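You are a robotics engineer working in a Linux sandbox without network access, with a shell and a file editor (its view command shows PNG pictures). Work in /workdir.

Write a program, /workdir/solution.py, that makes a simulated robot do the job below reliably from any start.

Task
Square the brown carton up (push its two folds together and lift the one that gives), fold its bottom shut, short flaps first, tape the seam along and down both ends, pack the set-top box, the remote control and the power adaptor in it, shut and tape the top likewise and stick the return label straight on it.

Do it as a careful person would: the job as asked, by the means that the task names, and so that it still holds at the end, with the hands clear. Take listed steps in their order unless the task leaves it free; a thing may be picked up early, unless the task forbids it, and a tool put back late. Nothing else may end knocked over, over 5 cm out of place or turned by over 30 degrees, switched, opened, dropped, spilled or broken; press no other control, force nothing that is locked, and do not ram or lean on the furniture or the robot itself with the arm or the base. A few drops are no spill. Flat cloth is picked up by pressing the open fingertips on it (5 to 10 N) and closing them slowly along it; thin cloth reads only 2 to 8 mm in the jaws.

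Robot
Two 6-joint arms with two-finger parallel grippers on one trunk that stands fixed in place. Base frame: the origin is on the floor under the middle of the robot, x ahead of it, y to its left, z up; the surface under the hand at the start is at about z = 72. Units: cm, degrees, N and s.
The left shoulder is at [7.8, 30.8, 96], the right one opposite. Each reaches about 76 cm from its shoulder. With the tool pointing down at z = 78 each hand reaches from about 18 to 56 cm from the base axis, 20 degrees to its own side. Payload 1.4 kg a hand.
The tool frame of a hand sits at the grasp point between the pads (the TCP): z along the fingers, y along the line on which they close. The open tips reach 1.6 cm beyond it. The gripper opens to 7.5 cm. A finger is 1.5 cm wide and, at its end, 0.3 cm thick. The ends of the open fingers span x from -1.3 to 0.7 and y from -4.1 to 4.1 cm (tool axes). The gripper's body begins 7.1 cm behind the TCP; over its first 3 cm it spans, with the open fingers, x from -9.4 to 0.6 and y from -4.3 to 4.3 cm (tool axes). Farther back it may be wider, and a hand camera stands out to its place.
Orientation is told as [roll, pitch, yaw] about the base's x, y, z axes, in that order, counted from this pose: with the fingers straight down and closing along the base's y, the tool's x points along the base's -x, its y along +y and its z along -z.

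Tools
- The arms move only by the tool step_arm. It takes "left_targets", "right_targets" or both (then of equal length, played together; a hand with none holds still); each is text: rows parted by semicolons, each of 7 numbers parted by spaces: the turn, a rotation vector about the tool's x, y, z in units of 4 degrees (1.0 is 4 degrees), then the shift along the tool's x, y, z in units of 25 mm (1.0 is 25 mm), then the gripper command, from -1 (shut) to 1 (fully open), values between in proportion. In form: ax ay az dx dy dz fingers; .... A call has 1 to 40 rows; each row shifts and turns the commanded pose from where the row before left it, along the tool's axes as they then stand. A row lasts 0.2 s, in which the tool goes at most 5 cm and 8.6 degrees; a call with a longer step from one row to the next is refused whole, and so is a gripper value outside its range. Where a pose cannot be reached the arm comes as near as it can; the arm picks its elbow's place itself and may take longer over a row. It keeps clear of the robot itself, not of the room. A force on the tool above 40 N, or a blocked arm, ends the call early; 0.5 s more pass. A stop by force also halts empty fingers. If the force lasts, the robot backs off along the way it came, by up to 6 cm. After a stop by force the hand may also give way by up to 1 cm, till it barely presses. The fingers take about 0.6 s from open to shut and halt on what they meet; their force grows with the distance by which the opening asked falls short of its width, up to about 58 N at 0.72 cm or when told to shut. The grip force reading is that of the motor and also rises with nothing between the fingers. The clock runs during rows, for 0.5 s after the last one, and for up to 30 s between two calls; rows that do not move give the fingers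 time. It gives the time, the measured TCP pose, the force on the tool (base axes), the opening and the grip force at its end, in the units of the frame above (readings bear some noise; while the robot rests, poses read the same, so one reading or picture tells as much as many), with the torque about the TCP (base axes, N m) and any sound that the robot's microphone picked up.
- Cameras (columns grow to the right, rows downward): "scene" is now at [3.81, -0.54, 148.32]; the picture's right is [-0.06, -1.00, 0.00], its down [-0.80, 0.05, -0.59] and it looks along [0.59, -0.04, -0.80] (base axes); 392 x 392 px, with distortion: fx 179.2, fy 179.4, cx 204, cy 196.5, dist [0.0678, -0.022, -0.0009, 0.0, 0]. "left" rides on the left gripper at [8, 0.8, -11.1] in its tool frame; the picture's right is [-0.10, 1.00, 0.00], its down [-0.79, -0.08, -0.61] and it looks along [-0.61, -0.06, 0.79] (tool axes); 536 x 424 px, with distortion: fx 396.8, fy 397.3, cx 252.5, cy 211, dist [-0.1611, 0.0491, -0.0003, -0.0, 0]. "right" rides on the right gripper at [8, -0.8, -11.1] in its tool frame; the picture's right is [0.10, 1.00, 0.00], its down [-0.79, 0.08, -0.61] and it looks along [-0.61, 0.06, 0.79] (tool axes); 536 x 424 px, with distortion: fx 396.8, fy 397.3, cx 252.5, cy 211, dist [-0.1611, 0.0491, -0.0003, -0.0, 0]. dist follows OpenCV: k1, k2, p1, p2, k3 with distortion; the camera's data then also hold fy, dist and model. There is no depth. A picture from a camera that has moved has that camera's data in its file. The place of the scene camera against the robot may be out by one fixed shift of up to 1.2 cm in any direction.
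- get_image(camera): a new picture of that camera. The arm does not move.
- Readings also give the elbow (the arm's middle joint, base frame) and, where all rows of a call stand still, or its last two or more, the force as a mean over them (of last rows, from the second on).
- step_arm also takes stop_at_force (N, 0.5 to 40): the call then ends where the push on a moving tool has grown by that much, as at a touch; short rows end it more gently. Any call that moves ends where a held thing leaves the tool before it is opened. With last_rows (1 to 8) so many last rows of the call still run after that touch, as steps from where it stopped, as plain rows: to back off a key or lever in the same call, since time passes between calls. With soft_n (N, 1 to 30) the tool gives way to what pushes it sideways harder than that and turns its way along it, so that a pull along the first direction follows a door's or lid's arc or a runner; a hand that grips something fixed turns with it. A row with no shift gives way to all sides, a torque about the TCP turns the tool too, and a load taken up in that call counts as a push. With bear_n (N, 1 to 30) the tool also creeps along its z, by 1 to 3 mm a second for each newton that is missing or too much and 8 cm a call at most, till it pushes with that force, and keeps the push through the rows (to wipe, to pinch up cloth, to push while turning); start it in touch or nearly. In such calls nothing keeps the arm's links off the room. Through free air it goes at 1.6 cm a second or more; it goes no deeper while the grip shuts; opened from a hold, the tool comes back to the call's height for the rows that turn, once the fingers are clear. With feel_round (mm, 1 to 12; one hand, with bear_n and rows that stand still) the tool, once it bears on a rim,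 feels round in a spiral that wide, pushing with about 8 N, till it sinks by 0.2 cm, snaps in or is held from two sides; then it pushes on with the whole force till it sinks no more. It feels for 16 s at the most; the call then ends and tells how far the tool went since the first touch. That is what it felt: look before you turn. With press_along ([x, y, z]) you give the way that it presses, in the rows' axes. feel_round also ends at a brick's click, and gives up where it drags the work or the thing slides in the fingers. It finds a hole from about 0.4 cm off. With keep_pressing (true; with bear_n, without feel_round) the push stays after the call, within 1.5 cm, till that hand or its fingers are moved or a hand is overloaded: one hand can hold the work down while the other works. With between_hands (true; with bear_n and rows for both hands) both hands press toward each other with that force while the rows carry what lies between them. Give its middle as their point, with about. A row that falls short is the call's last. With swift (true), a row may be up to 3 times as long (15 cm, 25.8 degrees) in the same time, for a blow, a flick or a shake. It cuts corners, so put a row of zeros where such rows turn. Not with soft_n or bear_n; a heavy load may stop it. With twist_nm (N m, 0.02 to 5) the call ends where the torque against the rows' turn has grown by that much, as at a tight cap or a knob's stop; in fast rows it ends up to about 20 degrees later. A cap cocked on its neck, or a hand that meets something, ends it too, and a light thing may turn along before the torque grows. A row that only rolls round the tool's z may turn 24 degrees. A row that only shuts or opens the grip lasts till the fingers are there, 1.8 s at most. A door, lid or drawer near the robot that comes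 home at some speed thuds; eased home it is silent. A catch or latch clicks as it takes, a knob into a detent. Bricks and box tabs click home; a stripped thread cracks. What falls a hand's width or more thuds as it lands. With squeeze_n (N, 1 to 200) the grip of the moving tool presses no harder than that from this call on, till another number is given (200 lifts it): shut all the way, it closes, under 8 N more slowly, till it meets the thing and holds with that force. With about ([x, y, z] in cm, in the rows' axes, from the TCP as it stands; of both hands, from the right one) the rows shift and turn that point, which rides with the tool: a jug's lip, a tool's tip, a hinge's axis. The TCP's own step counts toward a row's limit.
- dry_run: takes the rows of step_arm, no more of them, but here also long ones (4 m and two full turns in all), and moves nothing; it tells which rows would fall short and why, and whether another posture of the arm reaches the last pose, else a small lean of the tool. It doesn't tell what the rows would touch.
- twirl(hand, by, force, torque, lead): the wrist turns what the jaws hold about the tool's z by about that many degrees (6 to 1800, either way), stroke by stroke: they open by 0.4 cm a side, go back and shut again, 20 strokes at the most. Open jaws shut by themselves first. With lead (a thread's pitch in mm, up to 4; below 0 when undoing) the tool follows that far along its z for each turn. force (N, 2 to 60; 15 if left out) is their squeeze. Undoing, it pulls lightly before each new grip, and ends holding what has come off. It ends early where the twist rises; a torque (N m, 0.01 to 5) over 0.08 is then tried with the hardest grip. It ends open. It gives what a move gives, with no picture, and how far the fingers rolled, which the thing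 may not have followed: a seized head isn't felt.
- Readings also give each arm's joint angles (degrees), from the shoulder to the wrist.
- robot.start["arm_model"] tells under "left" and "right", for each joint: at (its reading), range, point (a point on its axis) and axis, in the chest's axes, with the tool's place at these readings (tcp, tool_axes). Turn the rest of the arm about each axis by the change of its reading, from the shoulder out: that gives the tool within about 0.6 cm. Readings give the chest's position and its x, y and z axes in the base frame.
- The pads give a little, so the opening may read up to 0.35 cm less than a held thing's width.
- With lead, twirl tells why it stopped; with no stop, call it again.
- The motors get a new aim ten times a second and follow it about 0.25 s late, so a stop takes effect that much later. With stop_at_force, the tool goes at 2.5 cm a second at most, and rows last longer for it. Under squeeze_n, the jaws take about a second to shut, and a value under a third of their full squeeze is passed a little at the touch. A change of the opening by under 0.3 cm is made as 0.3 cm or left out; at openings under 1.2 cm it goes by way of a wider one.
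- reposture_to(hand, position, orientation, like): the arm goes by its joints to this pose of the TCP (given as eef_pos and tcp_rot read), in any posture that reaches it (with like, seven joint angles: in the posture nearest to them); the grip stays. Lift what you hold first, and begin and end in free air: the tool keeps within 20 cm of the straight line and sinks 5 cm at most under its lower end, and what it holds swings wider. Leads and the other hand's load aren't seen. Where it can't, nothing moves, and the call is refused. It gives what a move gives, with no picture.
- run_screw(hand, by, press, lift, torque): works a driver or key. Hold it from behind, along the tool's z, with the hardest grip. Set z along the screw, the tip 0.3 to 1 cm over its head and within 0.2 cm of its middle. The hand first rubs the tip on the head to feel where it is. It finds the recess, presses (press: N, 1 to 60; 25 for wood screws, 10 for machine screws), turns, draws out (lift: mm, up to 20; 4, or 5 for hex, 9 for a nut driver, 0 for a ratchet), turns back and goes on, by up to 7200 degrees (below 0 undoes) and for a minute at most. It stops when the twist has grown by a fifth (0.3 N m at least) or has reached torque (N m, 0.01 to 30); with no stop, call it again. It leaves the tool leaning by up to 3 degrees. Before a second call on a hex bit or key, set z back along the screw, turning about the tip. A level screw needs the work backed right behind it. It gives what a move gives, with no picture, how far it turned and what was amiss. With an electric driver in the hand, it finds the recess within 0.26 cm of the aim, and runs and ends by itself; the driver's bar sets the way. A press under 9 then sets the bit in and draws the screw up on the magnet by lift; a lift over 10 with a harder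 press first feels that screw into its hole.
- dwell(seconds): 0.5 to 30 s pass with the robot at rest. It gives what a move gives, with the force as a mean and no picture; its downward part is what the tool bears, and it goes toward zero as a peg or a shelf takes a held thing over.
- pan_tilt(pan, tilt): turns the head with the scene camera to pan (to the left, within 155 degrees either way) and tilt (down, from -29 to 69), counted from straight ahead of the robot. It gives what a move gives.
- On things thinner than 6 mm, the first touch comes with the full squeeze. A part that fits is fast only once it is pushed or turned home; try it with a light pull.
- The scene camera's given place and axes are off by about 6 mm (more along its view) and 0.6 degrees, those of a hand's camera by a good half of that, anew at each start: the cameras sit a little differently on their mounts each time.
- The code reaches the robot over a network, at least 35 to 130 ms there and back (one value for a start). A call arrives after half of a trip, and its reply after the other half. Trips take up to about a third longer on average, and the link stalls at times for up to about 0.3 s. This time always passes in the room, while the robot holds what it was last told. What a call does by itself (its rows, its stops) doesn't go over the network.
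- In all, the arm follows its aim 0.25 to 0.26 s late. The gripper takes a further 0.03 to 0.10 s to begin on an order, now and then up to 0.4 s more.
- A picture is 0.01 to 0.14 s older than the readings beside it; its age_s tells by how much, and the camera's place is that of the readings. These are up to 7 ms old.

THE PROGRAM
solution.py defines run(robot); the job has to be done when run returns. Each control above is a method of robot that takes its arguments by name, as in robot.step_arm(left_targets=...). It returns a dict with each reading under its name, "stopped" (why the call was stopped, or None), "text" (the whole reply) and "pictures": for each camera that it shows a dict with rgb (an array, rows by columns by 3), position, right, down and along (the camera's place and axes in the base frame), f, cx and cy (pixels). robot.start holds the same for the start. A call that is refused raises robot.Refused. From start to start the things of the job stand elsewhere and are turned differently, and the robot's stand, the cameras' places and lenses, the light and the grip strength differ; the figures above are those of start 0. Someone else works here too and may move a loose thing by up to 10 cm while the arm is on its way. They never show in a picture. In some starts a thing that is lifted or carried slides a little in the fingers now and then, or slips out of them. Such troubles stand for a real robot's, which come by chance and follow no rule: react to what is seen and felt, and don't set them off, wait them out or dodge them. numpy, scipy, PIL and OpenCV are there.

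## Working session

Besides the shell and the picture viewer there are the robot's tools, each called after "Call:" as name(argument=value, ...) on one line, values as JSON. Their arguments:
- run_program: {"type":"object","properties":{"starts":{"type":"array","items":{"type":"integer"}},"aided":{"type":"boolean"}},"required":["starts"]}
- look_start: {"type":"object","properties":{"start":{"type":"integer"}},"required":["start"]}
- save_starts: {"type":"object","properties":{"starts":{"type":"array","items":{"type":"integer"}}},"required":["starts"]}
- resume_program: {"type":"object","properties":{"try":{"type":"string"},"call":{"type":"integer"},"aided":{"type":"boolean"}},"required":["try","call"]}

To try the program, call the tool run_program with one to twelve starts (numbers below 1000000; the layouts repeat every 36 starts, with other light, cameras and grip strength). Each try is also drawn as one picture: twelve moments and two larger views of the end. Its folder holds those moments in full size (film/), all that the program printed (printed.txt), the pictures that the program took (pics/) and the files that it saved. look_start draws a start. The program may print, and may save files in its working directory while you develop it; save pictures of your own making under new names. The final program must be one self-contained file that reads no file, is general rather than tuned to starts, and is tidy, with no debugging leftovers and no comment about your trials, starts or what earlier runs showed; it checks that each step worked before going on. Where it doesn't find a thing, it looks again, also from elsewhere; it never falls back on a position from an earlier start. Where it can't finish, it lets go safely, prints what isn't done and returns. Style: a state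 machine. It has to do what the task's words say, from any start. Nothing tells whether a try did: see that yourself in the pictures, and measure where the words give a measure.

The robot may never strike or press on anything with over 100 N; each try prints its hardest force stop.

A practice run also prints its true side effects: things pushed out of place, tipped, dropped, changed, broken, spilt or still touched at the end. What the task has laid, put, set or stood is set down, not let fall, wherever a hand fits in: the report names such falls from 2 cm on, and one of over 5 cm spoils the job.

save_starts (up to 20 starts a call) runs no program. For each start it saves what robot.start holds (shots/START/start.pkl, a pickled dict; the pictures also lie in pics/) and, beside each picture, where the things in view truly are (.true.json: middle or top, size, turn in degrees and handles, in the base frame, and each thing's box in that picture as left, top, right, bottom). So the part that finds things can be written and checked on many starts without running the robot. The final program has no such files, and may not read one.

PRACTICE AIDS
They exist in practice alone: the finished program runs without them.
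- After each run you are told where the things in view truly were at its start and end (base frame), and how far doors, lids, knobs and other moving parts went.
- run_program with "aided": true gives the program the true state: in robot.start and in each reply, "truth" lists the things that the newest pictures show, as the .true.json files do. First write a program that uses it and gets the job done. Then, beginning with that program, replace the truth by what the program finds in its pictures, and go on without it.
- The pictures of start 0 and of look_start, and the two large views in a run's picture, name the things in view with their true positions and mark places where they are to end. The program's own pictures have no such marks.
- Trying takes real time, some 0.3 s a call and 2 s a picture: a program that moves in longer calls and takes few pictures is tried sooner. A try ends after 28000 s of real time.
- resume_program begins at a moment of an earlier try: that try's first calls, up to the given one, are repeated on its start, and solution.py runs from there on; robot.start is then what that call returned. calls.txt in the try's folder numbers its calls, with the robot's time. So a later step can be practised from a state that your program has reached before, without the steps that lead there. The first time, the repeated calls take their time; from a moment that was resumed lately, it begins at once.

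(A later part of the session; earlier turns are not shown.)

```bash
cd /workdir && cat src/body.py src/arms.py
```

```text
# ---------------------------------------------------------------- room for the arms

def finger_balls():
    depth = np.arange(0, 7.4, 1.2)
    back, thick = np.interp(depth, (0, 5.5, 7.3), (-1.2, -4.5, -9)), np.interp(depth, (0, 2, 7), (0.3, 0.7, 3))
    return np.array([(x, y, 1.6 - d, 0) for d, b, t in zip(depth, back, thick)
                     for x in np.linspace(b, 0.7, round((0.7 - b) / 2) + 1) for y in (0, t)])


FINGER = finger_balls()
PALM = Block.between((-9.4, -5, -10), (0.6, 5, -7.1)).balls(3.0)
HAND_BODY = np.r_[PALM, Block.between((6.7, -2, -12.6), (9.5, 2, -9.8)).balls(3.0),
                  np.linspace((-4.4, 0, -13, 3.8), (-4.4, 0, -17, 3.8), 2), np.linspace((0, 0, -16, 0.5), (6, 0, -12.5, 0.5), 4)]
LINK_RADIUS = 4.2
LEVERS = np.radians((55, 55, 42, 24, 20, 12))
TRUNK = Block.between((-30, -36, 0), (17.5, 36, 112))
TABLE_TOP = Block.between((-200, -200, 0), (200, 200, TABLE))
NOTHING = np.zeros((0, 4))


def hand_balls(aim, skip=0.0, held=NOTHING):
    """Outline of a hand and of what it holds, without the last centimetres of its fingers."""
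    finger = FINGER[FINGER[:, 2] <= 1.6 - skip] + (0, (aim.gap or 0.0) / 2, 0, 0)
    return placed(np.r_[finger, finger * (1, -1, 1, 1), HAND_BODY, held], aim.p, aim.R)


def link_balls(hand, q):
    joints = arm_joints(hand, q)
    points = np.r_[np.linspace(joints[0], joints[1], 5)[2:], np.linspace(joints[2], joints[3], 6), joints[4:]]
    return np.c_[points, np.full(len(points), LINK_RADIUS)]


def arm_balls(hand, aim, held=NOTHING):
    return np.r_[hand_balls(aim, held=held), link_balls(hand, solve_arm(hand, aim.p, aim.R)[0])]


def room(hand, aim, blocks, touched=(), held=NOTHING, other=None):
    """What a pose has to spare: from the joints' limits, from things, from the other arm and, beyond the
    fingertips, from what they touch."""
    q, reach = solve_arm(hand, aim.p, aim.R)
    spare = min(reach / 5 - 0.4, 2.5)
    if spare < -0.4:
        return spare - 3
    own, links = hand_balls(aim, held=held), link_balls(hand, q)
    spare = min(spare, TRUNK.gaps(own).min() + 1, clearance(np.r_[own, links], blocks) - 0.3)
    if spare > -1 and len(touched):
        balls = np.r_[hand_balls(aim, 2.0), links]
        scale = 8 / np.minimum(np.abs((balls[:, :3] - aim.tip) @ aim.R[:, 2]) + (balls[:, 3] > 0) * 8 + 0.1, 8)
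        spare = min(spare, *((block.gaps(balls) * scale).min() for block in touched))
    if spare > -1 and other is not None:
        spare = min(spare, apart(np.r_[own, links], other) - 1.5)
    return float(spare)


def postures(hand, point, tilts=range(0, 76, 8), rolls=(0, 45, -45, 90, -90)):
    """Tool frames for a hand at a point: every lean of the fingers, with a few rolls about them."""
    back = unit(level(shoulder(hand) - point))
    upright = axes(-Z, back)
    for tilt in tilts:
        for way in np.arange(0, 360, max(12, 500 / (tilt + 1))):
            leaning = turn(turn(Z, way) @ np.cross(Z, back), tilt) @ upright
            for roll in rolls:
                yield leaning @ turn(Z, roll)


def rest_aim(hand):
    """Beside the table, out of the head camera's sight."""
    return Aim(*arm_pose(hand, vec(-48, 8, 98, 72, 90, 0)))


def find_way(hand, start, goal, spare):
    """Joint angles to swing through from one aim to another; spare(aim) tells the room at a pose."""
    ends = [solve_arm(hand, aim.p, aim.R)[0] for aim in (start, goal)]
    tight = [spare(start), spare(goal)]

    def free(q):
        aim = Aim(*arm_pose(hand, q), start.gap)
        need = min(1.8, *(s - 0.3 + 0.06 * np.abs(q - end) @ LEVERS for s, end in zip(tight, ends)))
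        return spare(aim) >= need

    def passable(a, b):
        count = math.ceil(np.abs(a - b) @ LEVERS / 3.5) + 1
        return all(free(a + (b - a) * k / count) for k in sorted(range(1, count), key=lambda k: -(k & -k)))

    if passable(*ends):
        return ends[1:]
    rest = rest_aim(hand)
    seeds = ends + [solve_arm(hand, rest.p, rest.R)[0]]
    for aim, away in itertools.product((start, goal), (5, 11)):
        seeds += [solve_arm(hand, aim.p + away * way, aim.R)[0] for way in (Z, -aim.R[:, 2], unit(Z - aim.R[:, 2]))]
    nodes, known, rng = ends + [q for q in seeds[2:] if free(q)], {}, np.random.default_rng(0)
    for spread in (8, 14, 22, 30):
        guesses = rng.dirichlet(np.full(len(seeds), 0.15), 45) @ seeds + rng.normal(0, spread, (45, 6)) - (0, spread, 0, 0, 0, 0)
        nodes += [q for q in guesses if free(q)]
        cost = cdist(nodes * LEVERS, nodes * LEVERS) + 6
        for (i, j), good in known.items():
            cost[i, j] = cost[j, i] = cost[i, j] * good
        for _ in range(70):
            before, path = dijkstra(cost, indices=0, return_predecessors=True)[1], [1]
            while path[0] > 0:
                path.insert(0, before[path[0]])
            if path[0] < 0:
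                break
            for i, j in zip(path, path[1:]):
                if (i, j) not in known:
                    known[i, j] = passable(nodes[i], nodes[j])
                if not known[i, j]:
                    cost[i, j] = cost[j, i] = 0
                    break
            else:
                return [nodes[i] for i in path[1:]]
    raise Trouble(f"no free way for the {hand} arm")


def hand_parts(aim):
    """The two fingers and the body of a hand, each a group of balls with a convex outline."""
    balls, n = hand_balls(aim), len(FINGER)
    return [balls[:n], balls[n:2 * n], balls[2 * n:2 * n + len(PALM)], balls[2 * n + len(PALM):]]


# ---------------------------------------------------------------- moving the arms

STIFFNESS = vec(78, 78, 78, 10, 10, 10)
FRICTION_LAG = vec(0.25, 0.7, 0.5, 0.45, 0.45, 0.4)
SAFE_LOW, SAFE_HIGH = LIMITS[:, 0] + vec(1, 1, 16, 0.7, 3, 1), LIMITS[:, 1] - vec(1, 1, 1, 0.7, 3, 1)
WIDEST = 7.5


class Load:
    """What a hand holds, in its tool frame: outline, weight and centre of mass."""

    def __init__(self, balls=NOTHING, weight=0.0, middle=TIP):
        self.balls, self.weight, self.middle = balls, weight, middle


class Arms:
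    """Moves the soft arms: makes up for the joints' offsets and friction, and bends the command for a wanted push."""

    def __init__(self, robot):
        self.robot, self.reply, self.heard = robot, robot.start, ""
        self.offset = {hand: np.zeros(6) for hand in SIDE}
        self.trim = {hand: np.zeros(6) for hand in SIDE}
        self.load = {hand: Load() for hand in SIDE}
        self.gap = {hand: min(WIDEST, self.opening(hand)) for hand in SIDE}
        self.sent, self.aim, self.lead, self.last_q = {}, {}, {}, {}
        for hand in SIDE:
            self.resync(hand)

    def reading(self, hand):
        R = Rotation.from_euler("xyz", self.reply[hand + "_tcp_rot"], degrees=True).as_matrix() @ DOWN
        return vec(*self.reply[hand + "_eef_pos"]), R

    def angles(self, hand):
        return solve_arm(hand, *self.reading(hand))[0] + self.offset[hand]

    def now(self, hand):
        return Aim(*arm_pose(hand, self.angles(hand)), self.opening(hand), at=self.aim[hand].at if hand in self.aim else TIP)

    def opening(self, hand):
        return float(self.reply[hand + "_opening"])

    def balls(self, hand):
        return arm_balls(hand, self.now(hand), self.load[hand].balls)

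    def resync(self, hand):
        """Takes up the measured pose as the one to go on from."""
        self.sent[hand], self.aim[hand] = self.reading(hand), self.now(hand).but(gap=self.gap[hand])
        self.last_q[hand], self.lead[hand] = self.angles(hand), np.zeros(6)

    def command(self, hand, aim):
        q = np.clip(solve_arm(hand, aim.p, aim.R)[0], SAFE_LOW - 3, SAFE_HIGH + 3)
        self.lead[hand] = np.clip(self.lead[hand] + 2.0 * (q - self.last_q[hand]), -FRICTION_LAG, FRICTION_LAG)
        self.last_q[hand] = q
        bend, load = 0.0, self.load[hand]
        if aim.push.any() or load.weight:
            torque = np.cross(aim.R @ aim.at, aim.push) + np.cross(aim.R @ load.middle, load.weight * Z)
            wrench = 0.01 * np.r_[np.degrees(aim.push + load.weight * Z), torque]
            bend = np.degrees(jacobian(hand, q).T @ wrench / STIFFNESS)
        return arm_pose(hand, np.clip(q - self.offset[hand] + self.lead[hand] + self.trim[hand] + bend, SAFE_LOW, SAFE_HIGH))

    def play(self, steps, **options):
        """Runs equally long lists of aims; False if the robot stopped early."""
        rows = {hand: [] for hand in steps}
        for aims in zip(*steps.values()):
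            goal = {hand: self.command(hand, aim) for hand, aim in zip(steps, aims)}
            parts = max(math.ceil(max(norm(p - self.sent[hand][0]) / 4.8, norm(rotvec(self.sent[hand][1].T @ R)) / 8.3, 0.1))
                        for hand, (p, R) in goal.items())
            for hand, aim in zip(steps, aims):
                (p0, R0), (p, R) = self.sent[hand], goal[hand]
                if aim.gap is not None:
                    self.gap[hand] = aim.gap
                spin = rotvec(R0.T @ R) / parts
                for k in range(parts):
                    shift = (R0 @ from_rotvec(spin * k)).T @ (p - p0) / parts
                    rows[hand].append(" ".join("%.5f" % v for v in (*spin / 4, *shift / 2.5, 2 * self.gap[hand] / WIDEST - 1)))
                self.sent[hand], self.aim[hand] = (p, R), aim.but(gap=self.gap[hand])
        for first in range(0, len(next(iter(rows.values()))), 40):
            targets = {hand + "_targets": "; ".join(r[first:first + 40]) for hand, r in rows.items()}
            self.reply = self.robot.step_arm(**targets, **options)
            self.heard += "".join(line for line in self.reply["text"].splitlines() if "heard" in line)
            if self.reply["stopped"] or "out of reach" in self.reply["text"]:
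                for hand in steps:
                    self.resync(hand)
                return False
        return True

    def move(self, ways, speed=3.0, spin=7.0, hold=0, **options):
        """Straight moves through one or more aims for each hand; speed and spin are those of one row."""
        ways = {hand: way if isinstance(way, list) else [way] for hand, way in ways.items()}
        steps, before = {hand: [] for hand in ways}, dict(self.aim)
        for aims in zip(*ways.values()):
            count = max(math.ceil(max(norm(aim.p - before[hand].p) / speed, norm(rotvec(before[hand].R.T @ aim.R)) / spin,
                                      norm(aim.push - before[hand].push) / 3.0, 0.1)) for hand, aim in zip(ways, aims))
            for hand, aim in zip(ways, aims):
                steps[hand] += [before[hand].towards(aim, k / count) for k in range(1, count + 1)]
                before[hand] = aim
        return self.play({hand: s + s[-1:] * hold for hand, s in steps.items()}, **options)

    def swing_steps(self, hand, way, goal, speed=4.0):
        """The aims of a move by the joints, with a short halt at each corner."""
        steps, q0 = [], self.last_q[hand]
        for q1 in way:
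            poses = [arm_pose(hand, q0 + (q1 - q0) * k / 8) for k in range(9)]
            count = math.ceil(8 / speed * max(max(norm(p1 - p0), norm(rotvec(R0.T @ R1)) / 1.9, 0.01)
                                              for (p0, R0), (p1, R1) in zip(poses, poses[1:])))
            steps += [Aim(*arm_pose(hand, q0 + (q1 - q0) * min(k / count, 1))) for k in range(1, count + 2)]
            q0 = q1
        return steps[:-1] + [goal]

    def settle(self, *hands, tolerance=0.2, tries=3):
        """Corrects what is left between the aims and the measured poses, in free air."""
        for _ in range(tries):
            off = [hand for hand in hands if norm(self.now(hand).point - self.aim[hand].point) > tolerance]
            if not off:
                return
            for hand in off:
                error = np.clip(self.last_q[hand] - self.angles(hand), -3, 3)
                wanted = np.where(np.abs(error) > 0.12, np.sign(error) * FRICTION_LAG, self.lead[hand])
                turned = np.abs(wanted - self.lead[hand]) > FRICTION_LAG
                self.trim[hand] = np.clip(self.trim[hand] + np.where(turned, 0.6, 0.9) * error, -4, 4)
                self.lead[hand] = np.where(turned, 0.6 * wanted, self.lead[hand])
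            self.play({hand: [self.aim[hand]] for hand in off})

    def grip(self, hand, gap, **options):
        return self.play({hand: [self.aim[hand].but(gap=gap)] * 4}, **options)

    def dwell(self, seconds):
        self.reply = self.robot.dwell(seconds=seconds)

    def travel(self, goals, blocks):
        """Swings the hands to their aims, round the blocks and round each other."""
        stands = {hand: self.balls(hand) for hand in SIDE}
        steps = {}
        for hand, goal in goals.items():
            held, other = self.load[hand].balls, stands[OTHER[hand]]
            start = self.aim[hand].but(gap=self.opening(hand))
            way = find_way(hand, start, goal.but(gap=start.gap), lambda aim: room(hand, aim, blocks, held=held, other=other))
            steps[hand] = self.swing_steps(hand, way, goal)
            stands[hand] = arm_balls(hand, goal, held)
        longest = max(map(len, steps.values()))
        together = {hand: s + s[-1:] * (longest - len(s)) for hand, s in steps.items()}
        if len(steps) == 2 and all(apart(*(arm_balls(hand, together[hand][k], self.load[hand].balls) for hand in SIDE)) > 5
                                   for k in range(0, longest, 2)):
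            arrived = self.play(together)
        else:
            arrived = all(self.play({hand: s}) for hand, s in steps.items())
        if not arrived:
            raise Trouble("an arm was stopped on its way")
```

```bash
cd /workdir && cat src/cam.py src/dev.py old/src/dev.py off.py
```

```text
# ---------------------------------------------------------------- pictures

def ramp(value, low, high):
    return np.clip((value - low) / (high - low), 0, 1)


class View:
    """A picture freed of distortion, with its camera. The columns of R are its right, its down and the line of sight."""

    def __init__(self, picture):
        self.at = np.asarray(picture["position"], float)
        u, _, vt = np.linalg.svd(np.column_stack([picture["right"], picture["down"], picture["along"]]))
        self.R = u @ vt
        self.focal, self.middle = vec(picture["f"], picture.get("fy", picture["f"])), vec(picture["cx"], picture["cy"])
        K = np.r_[np.c_[np.diag(self.focal), self.middle], [Z]]
        rgb = np.asarray(picture["rgb"], np.float32)
        maps = cv2.initUndistortRectifyMap(K, vec(*picture.get("dist", np.zeros(5))), None, K, rgb.shape[1::-1], cv2.CV_32FC1)
        self.rgb = np.maximum(cv2.remap(rgb, *maps, cv2.INTER_CUBIC), 0)
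        self.open = cv2.remap(np.ones(rgb.shape[:2], np.float32), *maps, cv2.INTER_LINEAR) > 0.99

    def local(self, points):
        return (points - self.at) @ self.R

    def pixels(self, local):
        return local[..., :2] / np.maximum(local[..., 2:], 0.5) * self.focal + self.middle

    def project(self, points):
        return self.pixels(self.local(points))

    def rays(self, pixels):
        """Lines of sight in the camera's own axes."""
        return np.concatenate([(pixels - self.middle) / self.focal, np.ones_like(pixels[..., :1])], -1)

    def on_level(self, pixels, z):
        rays = self.rays(np.asarray(pixels, float)) @ self.R.T
        return self.at + rays * (z - self.at[2]) / np.minimum(rays[..., 2:], -1e-3)

    def shape(self, pixel_groups):
        """Mask of the convex hulls of groups of pixels."""
        mask = np.zeros(self.open.shape, np.uint8)
        for pixels in pixel_groups:
            cv2.fillConvexPoly(mask, cv2.convexHull(np.round(16 * pixels.reshape(-1, 2)).astype(np.int32)), 1, shift=4)
        return mask > 0

    def hide(self, ball_groups, pad):
        """Takes what lies behind these bodies out of the picture."""
        ring, groups = np.array([heading(a)[:2] for a in range(0, 360, 45)]), []
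        for balls in ball_groups:
            local = self.local(balls[:, :3])
            ahead = local[:, 2] > 1.5
            if ahead.any():
                radius = (balls[ahead, 3] + pad) * self.focal[0] / local[ahead, 2]
                groups.append(self.pixels(local[ahead])[:, None] + radius[:, None, None] * ring)
        self.open = self.open & ~self.shape(groups)

    def table_colour(self):
        """The colour of the lit table top: the greenest that is common where the table must be."""
        rows, cols = np.indices(self.open.shape)
        spot = self.on_level(np.stack([cols, rows], -1), TABLE)
        rgb = cv2.GaussianBlur(self.rgb, (0, 0), 1) + 1
        colours = rgb[self.open & (rgb[..., 1] > 50) & (np.abs(spot[..., :2] - (56, -22)) < (20, 34)).all(-1)]
        if len(colours) < 300:
            return None
        redness = np.log(colours[:, 0] / colours[:, 1])
        steps = np.arange(-0.5, 0.5, 0.01)
        counts = np.array([(np.abs(redness - step) < 0.025).sum() for step in steps])
        first = int(np.argmax(counts > 0.2 * counts.max()))
        colours = colours[np.abs(redness - steps[first + counts[first:first + 8].argmax()]) < 0.03]
        return np.median(colours[colours[:, 1] >= np.median(colours[:, 1])], 0)

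    def balance(self, table_colour):
        """Works out the colour measures, in which the lit table is a neutral 1."""
        self.rgb = self.rgb / table_colour.astype(np.float32)
        r, g, b = np.moveaxis(cv2.GaussianBlur(self.rgb, (0, 0), 0.5), -1, 0)
        self.light, self.warm = (r + g + b) / 3, r - b
        self.warmth, self.pinkness = (r - b) / (r + b + 0.12), (r + b - 2 * g) / (2 * g + 0.12)


def sample(image, pixels):
    pixels = pixels.astype(np.float32)
    return cv2.remap(image.astype(np.float32), pixels[..., 0], pixels[..., 1], cv2.INTER_LINEAR)


class Look:
    """How a kind of thing shows in a view: how like it each pixel is, and a measure that steps at its edge."""

    def __init__(self, view, likeness, contrast):
        self.view, self.likeness, self.contrast = view, likeness.astype(np.float32), contrast
        self.votes = np.where(view.open, 2 * self.likeness - 1, 0).astype(np.float32)

    def cover(self, faces):
        return self.view.shape(self.view.project(faces))

    def score(self, faces):
        return float(self.votes[self.cover(faces)].sum())

    def agreement(self, faces):
        """Which share of an outline is in sight, and how well it is filled by the thing and only just."""
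        inside = self.cover(faces)
        width = 2 * max(2, round(0.08 * math.sqrt(inside.sum()))) + 1
        ring = (cv2.dilate(inside.astype(np.uint8), np.ones((width, width))) > 0) & ~inside & self.view.open
        seen = inside & self.view.open
        filled = self.likeness[seen].sum() / (seen.sum() + self.likeness[ring].sum() + 1)
        return seen.sum() / (inside.sum() + 1), float(filled)

    def edges(self, faces, reach, shares):
        """For points on the outline of faces (camera axes): which are usable, their normals and the edge's pixels."""
        view = self.view
        points = edge_points(faces, shares)
        pixels = view.pixels(points)
        along = view.pixels(points + 0.01 * (np.roll(faces, -1, 1) - faces)[:, :, None]) - pixels
        normals = along[..., ::-1] * (1, -1) / (np.linalg.norm(along, axis=-1, keepdims=True) + 1e-9)
        inward = view.pixels(points + 0.01 * (faces.mean(1)[:, None, None] - points)) - pixels
        normals *= -np.sign((normals * inward).sum(-1, keepdims=True))
        pixels, normals = pixels.reshape(-1, 2), normals.reshape(-1, 2)
        usable = ~pierces(view.rays(pixels + 0.3 * normals), faces) & (points[..., 2].ravel() > 3)
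        offsets = np.arange(-reach - 3, reach + 3.1, 0.5)
        lines = pixels[:, None] + offsets[:, None] * normals[:, None]
        like, contrast, seen = (sample(image, lines) for image in (self.likeness, self.contrast, view.open))
        window = lambda image, a, b: sum(image[:, 6 + k:len(offsets) - 6 + k] for k in range(a, b + 1)) / (b - a + 1)
        step = np.maximum(window(contrast, -3, -1) - window(contrast, 1, 3), 0)
        gate = ramp(window(like, -6, -2) - window(like, 2, 6), 0.15, 0.6) * (window(seen, -6, 6) > 0.99)
        strength = step * gate / (1 + (offsets[6:-6] / reach) ** 2)
        peak = strength.argmax(1)
        near = np.abs(np.arange(strength.shape[1]) - peak[:, None]) <= 3
        found = (near * step ** 3 * offsets[6:-6]).sum(1) / ((near * step ** 3).sum(1) + 1e-12)
        usable &= (gate[np.arange(len(peak)), peak] > 0.5) & (strength.max(1) > 0.01) & (seen[:, len(offsets) // 2] > 0.99)
        return usable, normals[usable], (pixels + found[:, None] * normals)[usable]


def edge_points(faces, shares):
    return faces[:, :, None] + shares[:, None] * (np.roll(faces, -1, 1) - faces)[:, :, None]


def pierces(rays, faces):
    """Whether rays from the origin go through any of the parallelograms."""
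    frames = np.stack([faces[:, 0], faces[:, 1] - faces[:, 0], faces[:, 3] - faces[:, 0]], -1)
    k = np.einsum("fij,nj->nfi", np.linalg.pinv(frames), rays)
    return ((k[..., 1:] > 0) & (k[..., 1:] < k[..., :1])).all(-1).any(1)


def fit_edges(looks, model, spread, reaches, noise, start=None):
    """Fits numbers, each about 0 with its spread, so that the outlines of model(numbers) lie on the looks' edges.

    The model gives faces in each camera's axes. Reach and noise are in cm at the thing. Returns the numbers,
    how uncertain they still are, and for each look how many edge points agree."""
    spread, shares = np.asarray(spread, float), np.linspace(0.06, 0.94, 9)
    x = np.zeros(len(spread)) if start is None else start / spread
    for reach in reaches:
        faces = model(x * spread)
        scales = [look.view.focal[0] / np.median(f[..., 2]) for look, f in zip(looks, faces)]
        edges = [look.edges(f, max(2, round(reach * scale)), shares) for look, f, scale in zip(looks, faces, scales)]

        def misses(x):
            return [((look.view.pixels(edge_points(f, shares).reshape(-1, 3)[usable]) - target) * normals).sum(1) / scale
                    for look, f, scale, (usable, normals, target) in zip(looks, model(x * spread), scales, edges)]

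        parts = misses(x)
        miss = np.concatenate(parts)
        slope = np.array([np.concatenate(misses(x + 1e-3 * e)) - miss for e in np.eye(len(x))]).T / 1e-3
        share = np.concatenate([np.full(len(part), 8 / max(len(part), 20)) for part in parts]) / noise ** 2
        step = np.zeros(len(x))
        for width in (2 * reach, reach / 2, reach / 4, reach / 5):
            weight = share / (1 + ((miss + slope @ step) / width) ** 2) ** 2
            normal = slope.T @ (weight[:, None] * slope) + np.eye(len(x))
            step = -np.linalg.solve(normal, slope.T @ (weight * miss) + x)
        x = x + step
    return x * spread, np.sqrt(np.diag(np.linalg.inv(normal))) * spread, [int((np.abs(m) < 0.35).sum()) for m in misses(x)]


PLAN_CORNER, PLAN_STEP, PLAN_SHAPE = vec(100, 45, 0), 0.4, (220, 320)


def plan_spots(z):
    """The places that the pixels of a plan of the table stand for."""
    rows, cols = np.indices(PLAN_SHAPE)
    return level(PLAN_CORNER, z) - PLAN_STEP * (rows[..., None] * X + cols[..., None] * Y)


def plan(view, image, z):
    return sample(image, view.project(plan_spots(z)))


def match_plan(layers, yaws, allowed=1.0):
    """Where patterns fit plans best: middle, yaw and score. A layer is a plan and a function of the thing's x and y."""
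    rows, cols = -PLAN_STEP * (np.indices((121, 121)) - 60)
    best = (None, None, -np.inf)
    for yaw in yaws:
        c, s = heading(yaw)[:2]
        score = sum(cv2.filter2D(image, -1, pattern(c * rows + s * cols, c * cols - s * rows).astype(np.float32),
                                 borderType=cv2.BORDER_CONSTANT) for image, pattern in layers) * allowed * PLAN_STEP ** 2
        row, col = np.unravel_index(score.argmax(), score.shape)
        if score[row, col] > best[2]:
            best = (PLAN_CORNER - PLAN_STEP * vec(row, col, 0), float(yaw), float(score[row, col]))
    return best


def rectangle(length, width, x0=0.0, y0=0.0):
    return lambda x, y: ramp(length / 2 - np.abs(x - x0), -0.2, 0.2) * ramp(width / 2 - np.abs(y - y0), -0.2, 0.2)


def card_look(view):
    return Look(view, ramp(view.warmth, 0.12, 0.19), view.warm)


import pickle, base64, time, io
np.set_printoptions(precision=2, suppress=True, linewidth=200)
def f1(v): return ' '.join('%.1f' % x for x in np.ravel(v))
def to_rpy(R): return Rotation.from_matrix(R @ DOWN).as_euler("xyz", degrees=True)
def frame(T):
    g = lambda n: T.get('brown carton ' + n if n else 'brown carton')
    u = next(vec(*g(n)['axis']) * s for n, s in (('back bottom flap', 1), ('front bottom flap', -1), ('back top flap', -1), ('front top flap', 1)) if g(n))
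    v = next(-vec(*g(n)['axis']) for n in ('left wall', 'back wall', 'right wall') if g(n))
    u = unit(u); v = unit(v - (v @ u) * u); w = np.cross(u, v)
    cs = [vec(*g(n)['centre']) + o for n, o in (('left wall', 10.85 * u), ('right wall', -10.85 * u)) if g(n)] or [vec(*g(n)['centre']) + o for n, o in (('back wall', -7.6 * w), ('', 7.6 * w)) if g(n)]
    return np.mean(cs, 0), u, v, w
import pickle
np.set_printoptions(precision=2, suppress=True, linewidth=200)
CAM_AT = {"left": vec(8, 0.8, -11.1), "right": vec(8, -0.8, -11.1)}
CAM_AX = {"left": np.array([[-0.0977, 0.9952, 0.0], [-0.7887, -0.0774, -0.61], [-0.607, -0.0596, 0.7925]]).T,
          "right": np.array([[0.0977, 0.9952, 0.0], [-0.7887, 0.0774, -0.61], [-0.607, 0.0596, 0.7925]]).T}
def f1(v): return ' '.join('%.1f' % x for x in np.ravel(v))
import base64
class Count:
    def __init__(s, robot, n=0): s._r, s.n, s.start = robot, n, robot.start
    def __getattr__(s, k):
        f = getattr(s._r, k)
        def g(*a, **kw):
            s.n += 1
            return f(*a, **kw)
        return g
class Plain(pickle.Pickler):
    def reducer_override(s, o):
        if type(o).__module__ == Aim.__module__ and not isinstance(o, type) and hasattr(o, '__dict__') and not callable(o): return dict, ({'__cls': type(o).__name__, '__d': o.__dict__},)
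        return NotImplemented
def revive(o):
    if isinstance(o, dict):
        if '__cls' in o:
            x = object.__new__(globals()[o['__cls']]); x.__dict__.update(revive(o['__d'])); return x
        return {k: revive(v) for k, v in o.items()}
    if isinstance(o, (list, tuple)): return type(o)(revive(v) for v in o)
    return o
RESUME = None
class Dev(Arms):
    log = []
    def __init__(s, robot):
        Arms.__init__(s, Count(robot)); s.mem = {}; s.stage = None
        if RESUME:
            st = revive(pickle.loads(base64.b64decode(RESUME))); s.robot.n = st.pop('calls'); s.__dict__.update(st)
    def mark(s, name):
        st = {k: v for k, v in s.__dict__.items() if k not in ('robot',)}; st['calls'] = s.robot.n; st['stage'] = name
        st['reply'] = {k: v for k, v in s.reply.items() if k != 'pictures'}
        with open('mark_%s.pkl' % name, 'wb') as f: Plain(f).dump(st)
        print('MARK', name, s.robot.n)
    def play(s, steps, **o):
        ok = Arms.play(s, steps, **o)
        if not ok: print('STOP', s.reply['stopped'], [l for l in s.reply['text'].split('\n') if 'out of reach' in l])
        if 'heard' in s.reply['text']: print(*[l for l in s.reply['text'].split('\n') if 'heard' in l], end=' ')
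        for h in steps:
            n = s.now(h); s.log.append((h, solve_arm(h, *s.sent[h])[0], solve_arm(h, n.p, n.R)[0], s.reply[h + '_force'], s.reply[h + '_ft_torque']))
        return ok
    def save(s): pickle.dump(s.log, open('log.pkl', 'wb'))
    def show(s, *hs):
        for h in hs or SIDE:
            n, a = s.now(h), s.aim[h]
            print('t%.0f %s tip[%s] e[%s] r[%s] F[%s] o%.2f m%.0f' % (s.reply['t'], h[0].upper(), f1(n.tip), f1(n.tip - a.tip), f1(rotvec(n.R @ a.R.T)), f1(s.force(h)), s.opening(h), margin(h, a)))
    def look(s, h, at, target, cost=0.3, gap=None):
        at = np.asarray(at, float); al = unit(np.asarray(target, float) - at); best = None
        for roll in range(-90, 91, 10):
            rt = unit(np.cross(Z, al)) if abs(al[2]) < 0.999 else Y
            C = turn(al, roll) @ np.column_stack([rt, np.cross(al, rt), al])
            R = C @ CAM_AX[h].T; p = at - R @ CAM_AT[h]
            m = min(solve_arm(h, p, R)[1], 15) - abs(roll) * cost
            if best is None or m > best[0]: best = (m, p, R)
        if solve_arm(h, best[1], best[2])[1] < 1: print('look unreachable', at)
        return Aim(best[1], best[2], gap)
    def T(s, cam=None):
        r = s.robot.get_image(camera=cam) if cam else s.reply
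        return {t['name']: t for t in r.get('truth', [])}
    def carton(s, cam=None):
        T = s.T(cam); o = '   C '
        if 'brown carton' in T: t = T['brown carton']; o += 'c%s y%s t%s ' % (t['centre'], t['yaw'], t['tilt'])
        elif 'brown carton inside' in T: o += 'in%s ' % T['brown carton inside']['top']
        for n, t in sorted(T.items()):
            if 'now' in t: o += ''.join(w[0] if w != 'back' else 'k' for w in n.split()[2:4]) + '=%.0f ' % t['now']
        print(o); return T
def frame(T):
    """true centre and axes (u along, v toward the top flaps, w toward the back wall)"""
    g = lambda n: T.get('brown carton ' + n if n else 'brown carton')
    u = next(vec(*g(n)['axis']) * s for n, s in (('back bottom flap', 1), ('front bottom flap', -1), ('back top flap', -1), ('front top flap', 1)) if g(n))
    v = next(-vec(*g(n)['axis']) for n in ('left wall', 'back wall', 'right wall') if g(n))
    u = unit(u); v = unit(v - (v @ u) * u); w = np.cross(u, v)
    cs = [vec(*g(n)['centre']) + o for n, o in (('left wall', 10.85 * u), ('right wall', -10.85 * u)) if g(n)] or [vec(*g(n)['centre']) + o for n, o in (('back wall', -7.6 * w), ('', 7.6 * w)) if g(n)]
    return np.mean(cs, 0), u, v, w
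def state(d, cam=None, tag=''):
    T = d.T(cam); o = ''
    for n, t in sorted(T.items()):
        if 'now' in t and 'carton' in n and 'back wall' not in n and 'right wall' not in n: o += ''.join(w[0] if w != 'back' else 'k' for w in n.split()[2:4]) + '=%.0f ' % t['now']
    try: c, u, v, w = frame(T); o = 'c[%s] yaw%.0f ut%.0f tip%.0f ' % (f1(c), math.degrees(math.atan2(u[1], u[0])), math.degrees(math.asin(u[2])), math.degrees(math.atan2(-v[2], w[2]))) + o
    except Exception: pass
    print('  ', tag, o); return T
import pickle,json,glob,sys,os
for _f in open('/workdir/parts').read().split()+['dev']: exec(compile(open(f'/workdir/src/{_f}.py').read(),f'src/{_f}.py','exec'))
def truth(s):
    T={}
    for c in('scene','left','right'):
        for t in json.load(open(f'/workdir/shots/{s}/pics/000_{c}.true.json'))['things']: T[t['name']]=t
    return T
def loadview(f):
    p=json.load(open(f[:-4]+'.json'));p['rgb']=cv2.imread(f)[...,::-1].copy();return View(p)
```

```bash
cd /workdir && cat ex/lib.py
```

```text
def lw(d):
    T = d.T(); t = T['brown carton left wall']['now'] if 'brown carton left wall' in T else 180 - T['brown carton back wall']['now']
    return t, T['brown carton']['tilt'] if 'brown carton' in T else -1
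def square(d):
    T = d.T('scene'); c = vec(*T['brown carton left wall']['centre']); yaw = T['brown carton inside']['yaw']; u = turn(Z, yaw) @ X
    c = c + 3.5 * u; c[2] = 72.0
    R = lambda t: turn(Z, yaw + 90) @ turn(X, t) @ DOWN
    up = [tip_at(c - 12.6 * u + 4 * Z, R(-30), 0), tip_at(c + 28.5 * u + 4 * Z, R(-20), 0)]
    d.move([up[0].but(3 * Z), up[0]], [up[1].but(3 * Z), up[1]])
    d.move(up[0].but(-4 * Z, push=-2 * Z), up[1].but(-4 * Z, push=-1 * Z), speed=1)
    zl = d.now('left').tip[2] - 72; zr = d.now('right').tip[2] - 72
    f = lambda h: f1(np.r_[(d.now(h).tip - c) @ u, d.now(h).tip[2], to_rpy(d.now(h).R)[0], d.force(h) @ u, d.force(h)[2]])
    def aims(F, th, s=0, tl=30, lift=0, tr=-20, dn=0):
        a = math.radians(th); C = vec(11 + 15 * math.cos(a), 15 * math.sin(a)); dd = unit(C + vec(11, 0))
        return (tip_at(c + (s - 11.3) * u + (zl + lift) * Z, R(-tl), push=F * dd[0] * u + (F * dd[1] if lift else -3) * Z),
                tip_at(c + (s + C[0] + 0.5) * u + (zr + C[1] - 0.5 + lift) * Z, R(tr), push=-F * (dd[0] * u + dd[1] * Z) - dn * Z))
    def go(*a, **k):
        d.move(*aims(*a, **k), speed=1.0, hold=1)
        if a[1] > 10: print(a, 'L', f('left'), '| R', f('right'), lw(d))
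    go(3, 2)
    for F in (14, 18, 20, 22):
        go(F, 8)
        if lw(d)[0] > 3 or d.reply['stopped']: break
    for a in ((14, 20), (12, 35, 0, 30, 0.8), (9, 50, 3, 30, 0.8), (7, 70, 7, 35, 0.8), (6, 90, 11, 45, 0.8), (6, 100, 12, 50, 0.6), (6, 112, 12, 52, 0.3)): go(*a)
    r = aims(0, 114, 12, dn=7)[1]
    d.move(right=r, speed=1); print(f('right'), lw(d))
    d.move([d.aim['left'].but(-2 * u + 0.7 * Z, push=(0, 0, 0)), d.aim['left'].but(-9 * u + 3 * Z, push=(0, 0, 0))], speed=1.5); print(f('right'), lw(d))
    for th, tr in ((122, -15), (130, -10), (137, -8)):
        d.move(right=aims(0, th, 12, tr=tr, dn=6)[1], speed=1); print(th, f('right'), lw(d))
    d.robot.dwell(seconds=15); print(f('right'), lw(d))
    d.move(right=[aims(0, th, 12, tr=-8)[1].but(o * unit(u + Z)) for th, o in ((130, 0), (118, 0.3), (105, 1), (92, 2), (80, 3))], speed=1.5)
    state(d, 'scene')
def tipup(d, near, height, far, tall, to):
    """clamp at (near of centre, height); pivot 'far' beyond the centre"""
    T = d.T('scene'); c, u, v, w = frame(T); u = unit(u * (1, 1, 0)); v = np.cross(Z, u); B = np.column_stack([v, -u, Z])
    def hands(mid, p, half, F=0, dn=0):
        return [tip_at(mid - s * half * u, B @ turn(Y, -p) @ turn(X, -s * 40) @ DOWN, 0, push=s * F * u - dn * Z) for s in (1, -1)]
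    g = vec(c[0], c[1], 72 + height) - near * v; piv = vec(c[0], c[1], 72) + far * v
    d.swing(*hands(g + 8 * Z, 40, 16)); d.move(*hands(g, 40, 13))
    d.move(*hands(g, 40, 11.2, 5), speed=0.7, hold=2); state(d)
    for a in (15, 30, 45, 60, 70, 80, 90):
        p = piv + turn(u, -a) @ (g - piv) + to * min(1, a / 60) - 0.4 * (a > 50) * Z
        d.move(*hands(p, 40 - 40 * a / 90, 11.2, 5), speed=1.5); state(d, tag=a)
    d.move(*hands(p, 0, 11.2, 0), speed=1)
    d.move(*hands(p, 0, 14, 0), speed=1); d.show(); state(d, 'scene')
def standing(d):
    T = d.T('scene'); c, u, v, w = frame(T); u = unit(u * (1, 1, 0)); u = u if u[1] < 0 else -u; f = np.cross(Z, u)
    return c, u, f, np.column_stack([f, -u, Z])
def shortflaps(d, hold=20):
    c, u, f, B = standing(d); top = c + 4.8 * Z
    def hands(a, r=5.3, off=0.5, F=0):
        a = math.radians(a); o = []
        for s in (1, -1):
            out = -s * u; e = math.cos(a) * Z - math.sin(a) * out; n = math.cos(a) * out + math.sin(a) * Z
            o.append(tip_at(top + 11.0 * out - 1.0 * f + r * e + off * n, B @ turn(Y, -12) @ turn(X, -s * 22) @ DOWN, 0, push=-F * n))
        return o
    def tell(a):
        o = ''
        for h, s in (('left', 1), ('right', -1)):
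            t = d.now(h).tip - top; x = 11 + s * (t @ u); b = math.atan2(x, t[2]); n = -math.cos(b) * s * u + math.sin(b) * Z
            o += ' r%.1f a%.0f F%.1f' % (math.hypot(x, t[2]), math.degrees(b), d.force(h) @ n)
        state(d, tag=str(a) + o)
    d.move(*hands(0, off=3))
    for a, F in ((0, 0), (5, 2), (12, 4), (25, 5), (45, 5), (70, 5), (90, 5), (110, 5), (125, 5), (135, 5)):
        d.move(*hands(a, F=F), speed=1); tell(a)
    d.robot.dwell(seconds=hold); d.view('left'); d.view('right')
    d.move(*[[h.but(0 * Z), h.but(4 * Z), h.but(10 * Z)] for h in hands(130)], speed=1); state(d, 'scene')
def longflaps(d, hold=20):
    c, u, f, B = standing(d); top = c + 4.8 * Z
    def hands(a, r=6.0, off=0.5, F=0):
        o = []; k = min(1, a / 80); a = math.radians(a)
        for s, R in ((1, B @ turn(Y, -55 + 30 * k) @ turn(X, -20) @ DOWN), (-1, B @ turn(Y, -15) @ turn(X, 20) @ DOWN)):
            out = -s * f; e = math.cos(a) * Z - math.sin(a) * out; n = math.cos(a) * out + math.sin(a) * Z
            o.append(tip_at(top + 7.6 * out - s * 3.5 * u + r * e + (off + 0.7 * (1 - k)) * n, R, 0, push=-F * n))
        return o
    def tell(a):
        o = ''
        for h, s in (('left', 1), ('right', -1)):
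            t = d.now(h).tip - top; x = 7.6 + s * (t @ f); b = math.atan2(x, t[2]); n = -math.cos(b) * s * f + math.sin(b) * Z
            o += ' r%.1f a%.0f F%.1f m%.0f' % (math.hypot(x, t[2]), math.degrees(b), d.force(h) @ n, margin(h, d.aim[h]))
        state(d, tag=str(a) + o)
    h = hands(0, off=2)
    d.move([h[0].but(-8 * u + 4 * Z), h[0].but(-8 * u), h[0]], [h[1].but(10 * u + 4 * Z), h[1].but(10 * u), h[1]])
    for a, F in ((0, 0), (5, 3), (12, 5), (25, 6), (45, 6), (70, 6), (90, 6), (100, 7), (115, 7)):
        d.move(*hands(a, F=F), speed=1); tell(a)
    d.robot.dwell(seconds=hold); d.view('left'); d.view('right'); d.view('scene')
    d.move(*[[h.but(0 * Z), h.but(4 * Z), h.but(10 * Z)] for h in hands(90)], speed=1); state(d, 'scene')
ROLLER = vec(14.15, -5.1, 0)
GRASP = axes(-Z + math.tan(math.radians(15)) * X, X); GUN_LOAD = (5.0, GRASP.T @ vec(6.5, 1.8, 0.3))
def gun_grip(P, yaw, flip, ga=-5.0, dz=-0.3, gap=None):
    G = turn(Z, yaw)
    return Aim(vec(P[0], P[1], 74.9) + G @ vec(ga, -1.7, dz), G @ (GRASP if flip else DOWN), gap)
def gun_aim(p, t, th, push=(0, 0, 0), ga=-5.0, dz=-0.3):
    th = math.radians(th); a = -(Z * math.cos(th) + t * math.sin(th)); b = -(t * math.cos(th) - Z * math.sin(th))
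    G = np.column_stack([a, b, np.cross(a, b)]); R = G @ GRASP; o = G @ (vec(ga, -1.7, dz) - ROLLER)
    return Aim(p + o, R, None, push, at=-R.T @ o)
def gunstate(d, cam=None, tag=''):
    T = d.T(cam); n = d.now('right'); a = d.aim['right']; r = n.p + n.R @ a.at; o = ''
    if 'blue tape gun' in T:
        g = T['blue tape gun']; o = 'inhand c[%s] h[%s]' % (f1(n.R.T @ (g['centre'] - n.p)), f1(n.R.T @ (g['handles'][0] - n.p)) if 'handles' in g else '')
    print(tag, 'rol[%s] e[%s] r[%s] F[%s] o%.2f m%.0f' % (f1(r), f1(r - a.p - a.R @ a.at), f1(rotvec(n.R @ a.R.T)), f1(d.force('right')), d.opening('right'), margin('right', a)), o, [t for k, t in T.items() if 'tape' in k and 'gun' not in k])
    return T
def park(d, to=(47, -52), yaw=50):
    g = d.T('scene')['blue tape gun']
    a = gun_grip(g['centre'], g['yaw'], 0, gap=6)
    d.swing(right=a.but(10 * Z)); d.settle('right'); d.move(right=a, speed=2); d.settle('right'); d.grip('right', 0); d.load['right'] = (5.0, vec(-6.5, 1.8, 0))
    b = gun_grip(to, yaw, 0)
    d.move(right=[a.but(5 * Z, gap=0), b.but(5 * Z)], speed=2); d.move(right=b, speed=1); d.load.pop('right'); d.grip('right', 6); d.move(right=b.but(10 * Z))
def takegun(d):
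    g = d.T('scene')['blue tape gun']
    a = gun_grip(g['centre'], g['yaw'], 1, gap=6); print('m', margin('right', a))
    d.swing(right=a.but(10 * Z)); d.settle('right'); d.move(right=a, speed=2); d.settle('right'); d.grip('right', 0); d.load['right'] = GUN_LOAD
    d.move(right=a.but(14 * Z, gap=0), speed=2); gunstate(d, 'scene')
def pose(d, cam='scene'):
    c, u, v, w = frame(d.T(cam)); t = unit(u * (1, 1, 0)); t = t if t[1] > 0 else -t
    return c, t, np.cross(t, Z)
def stylus(hand, points, out, tau, least=8):
    """fingers down, leaning towards 'out' by tau and towards the shoulder as far as the reach asks"""
    back = unit((vec(6, 30 * SIDE[hand], 0) - points[0]) * (1, 1, 0)); best = None
    for rho in range(0, 70, 4):
        z = unit(-Z - math.tan(math.radians(tau)) * out - math.tan(math.radians(rho)) * back)
        R = axes(z, back); m = min(margin(hand, tip_at(p, R)) for p in points)
        if best is None or m > best[0]: best = (m, R, rho)
        if m >= least: break
    return best[1]
def carry(d, to, psi, z=86, top=94.5):
    c, t, n = pose(d); p0 = math.degrees(math.atan2(t[1], t[0])); c = vec(c[0], c[1], z); to = vec(*to, z); Rs = {}
    spots = [(c + s * (to - c), p0 + s * (psi - p0)) for s in (0, 0.25, 0.5, 0.75, 1)]
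    def hand(h, R, k, half, F=0):
        c, p = spots[k]; o = SIDE[h] * turn(Z, p) @ X
        return tip_at(c + half * o, turn(Z, p - p0) @ R, 0, push=-F * o)
    for h in SIDE:
        Rs[h], sc = best_of(postures(h, c + 11 * SIDE[h] * t), lambda R: (room(h, hand(h, R, k, half).but(up * Z), [], [Block((*spots[k][0][:2], (72 + top) / 2), turn(Z, spots[k][1]), (22.2, 15.4, top - 72))]) - 0.01 * abs(R[:, 2] @ n * 30) for k, half, up in ((4, 11.6, 0), (0, 11.6, 0), (4, 15, 8), (0, 15, 8))))
        print(h, 'room %.1f' % sc, f1(to_rpy(Rs[h])))
    both = lambda *a: [hand(h, Rs[h], *a) for h in SIDE]
    d.swing(*[h.but(10 * Z) for h in both(0, 16)]); d.move(*both(0, 14)); d.settle('left', 'right')
    d.move(*both(0, 11.3, 4), speed=0.7, hold=2); state(d)
    d.move(*map(list, zip(*[both(k, 11.3, 4) for k in (1, 2, 3, 4)])), speed=1.5, spin=4); state(d)
    d.move(*map(list, zip(both(4, 11.3), both(4, 15), [h.but(10 * Z) for h in both(4, 16)])), speed=1.5)
def flaphand(hinge, out, R, a, off=0.0, F=0, reach=1.8):
    lam = math.degrees(math.atan2(R[:, 2] @ out, -R[2, 2])); b = math.radians(max(a, lam)); a = math.radians(a)
    e = lambda a: math.cos(a) * Z - math.sin(a) * out
    m = math.cos(b) * out + math.sin(b) * Z
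    thick = 0.25 + 0.8 * abs(R[:, 0] @ m) + 0.3 * abs(R[:, 1] @ m)
    return tip_at(hinge + 7.6 * e(a) - reach * e(b) + (off + thick) * m, R, 0, push=-F * m)
def longhands(c, t, a, off=0.0, F=0, rim=4.8):
    n = np.cross(t, Z); top = c + rim * Z
    RL = axes(lean(-n, 42, t, 42), t - n); RR = axes(lean(-n, 24, -t, 36), -n)
    return [flaphand(top - 7.6 * n + 0.5 * t, -n, RL, a, off, F), flaphand(top + 7.6 * n, n, RR, a, off, F)]
def lean(out, tau, back, rho):
    return unit(-Z - math.tan(math.radians(tau)) * out - math.tan(math.radians(rho)) * back)
def longflaps(d, hold=20):
    c, t, n = pose(d); top = c + 4.8 * Z
    def tell(a):
        o = ''
        for h, out in (('left', -n), ('right', n)):
            p = d.now(h).tip - top; x = 7.6 - p @ out; b = math.atan2(x, p[2]); m = math.cos(b) * out + math.sin(b) * Z
            o += ' r%.1f a%.0f F%.1f m%.0f' % (math.hypot(x, p[2]), math.degrees(b), d.force(h) @ m, margin(h, d.aim[h]))
        state(d, tag=str(a) + o)
    h = longhands(c, t, 0, off=1.5)
    d.move([h[0].but(16 * t - 3 * n + 2 * Z), h[0].but(-3 * n + 2 * Z), h[0]], [h[1].but(-14 * t + 4 * Z), h[1].but(4 * Z), h[1]]); d.settle('left', 'right'); state(d, 'scene')
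    for a, F in ((0, 0), (5, 3), (12, 5), (25, 6), (45, 6), (70, 6), (85, 7), (92, 7)):
        d.move(*longhands(c, t, a, F=F), speed=1); tell(a)
    d.view('left'); d.view('right'); d.view('scene'); d.mark('held')
    d.robot.dwell(seconds=hold); tell(100)
    d.move(*[[h.but(0 * Z), h.but(4 * Z), h.but(10 * Z)] for h in longhands(c, t, 90)], speed=1); state(d, 'scene')
def holdflaps(d, c, t, at=8.5, rim=5.0, F=15, pitch=42):
    R = axes(lean(t, pitch, t, 0), t); p = c + at * t + rim * Z
    d.swing(left=tip_at(p + 10 * Z + 5 * t, R, 5.5)); d.move(tip_at(p + 6 * Z, R, 5.5)); d.settle('left')
    for z, f, g in ((3.5, 2, 5.5), (2, 7, 5), (0.5, 12, 4.5), (0.3, F, 4.5)):
        d.move(tip_at(p + z * Z, R, g, push=-f * Z), speed=1); pass
    state(d, tag=f1(d.now('left').tip - p))
def roll(d, way, cam=None):
    c, t, n = d.mem['pose']
    for s, z, th, F in way:
        d.move(right=gun_aim(c + s * t + z * Z, t, th, push=F[0] * t + F[1] * Z), speed=0.7)
        a = d.aim['right']; h = d.now('right'); r = h.p + h.R @ a.at - c
        state(d, tag='%s,%s: rol[%s] F[%s]' % (s, z, f1((r @ t, r @ n, r[2])), f1((d.force('right') @ t, d.force('right')[2]))))
    if cam: d.view(cam)
def things(d):
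    T = d.T('scene'); d.mem.setdefault('things', {})
    for k in ('set-top box', 'remote control', 'power adaptor', 'label feeder', 'blue tape gun'):
        if k in T: d.mem['things'][k] = Block(T[k]['centre'], turn(Z, T[k]['yaw']), T[k]['size'])
    return list(d.mem['things'].values()) + [Block((50, -10, 62), np.eye(3), (200, 200, 20))]
def lead(d, spots, F=4, top=97):
    """clamp the end walls at the first spot (point, psi) and lead the carton through the others"""
    p0 = spots[0][1]; Rs = {}; B = things(d)
    def hand(h, R, k, half, F=0):
        c, p = spots[k]; o = SIDE[h] * turn(Z, p) @ X
        return tip_at(c + half * o, turn(Z, p - p0) @ R, 0, push=-F * o)
    slab = lambda k: [Block((*spots[k][0][:2], (72 + top) / 2), turn(Z, spots[k][1]), (22.2, 40, top - 72))]
    tests = [(k, 11.6, 0) for k in range(len(spots))] + [(k, 14, u) for k in (0, -1) for u in (0, 8)]
    for h in SIDE:
        Rs[h], sc = best_of(postures(h, spots[0][0] + 11 * SIDE[h] * turn(Z, p0) @ X), lambda R: (room(h, hand(h, R, k, half).but(up * Z), B, slab(k)) for k, half, up in tests))
        print(h, 'room %.1f' % sc, f1(to_rpy(Rs[h])), end=' ')
    both = lambda *a: [hand(h, Rs[h], *a) for h in SIDE]
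    d.swing(*[h.but(10 * Z) for h in both(0, 16)]); d.move(*both(0, 14)); d.settle('left', 'right')
    d.move(*both(0, 11.3, F), speed=0.7, hold=2); state(d)
    for k in range(1, len(spots)):
        d.move(*both(k, 11.3, F), speed=1.5, spin=4); state(d, tag='%d %s' % (k, ' | '.join(f1(d.now(h).tip - spots[k][0]) for h in SIDE)))
    d.move(*map(list, zip(both(-1, 11.3), both(-1, 14), [h.but(10 * Z) for h in both(-1, 16)])), speed=1.5); state(d, 'scene')
def tumble(d, near, height, far, beyond, to, psi, F=4):
    c, t, n = pose(d); p0 = math.degrees(math.atan2(t[1], t[0])); c = vec(c[0], c[1], 72); to = vec(*to, 72)
    spots = [(c - near * n + height * Z, p0)]; t = turn(Z, psi) @ X; n = np.cross(t, Z)
    if abs(psi - p0) > 8: spots.append((c - near * n + height * Z, psi))
    edge0, edge1 = c + far * n, to - beyond * n
    for a in (20, 40, 55, 70, 80, 92):
        spots.append((edge0 + min(1, a / 40) * (edge1 - edge0) + turn(t, a) @ (height * Z - (near + far) * n) - 0.3 * (a > 50) * Z, psi))
    lead(d, spots, F)
def putgun(d, at=(49, -50), yaw=42):
    a = gun_grip(at, yaw, 1)
    d.swing(right=a.but(14 * Z)); d.settle('right'); d.move(right=a, speed=1.5); d.load.pop('right'); d.grip('right', 6); d.move(right=a.but(12 * Z))
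```

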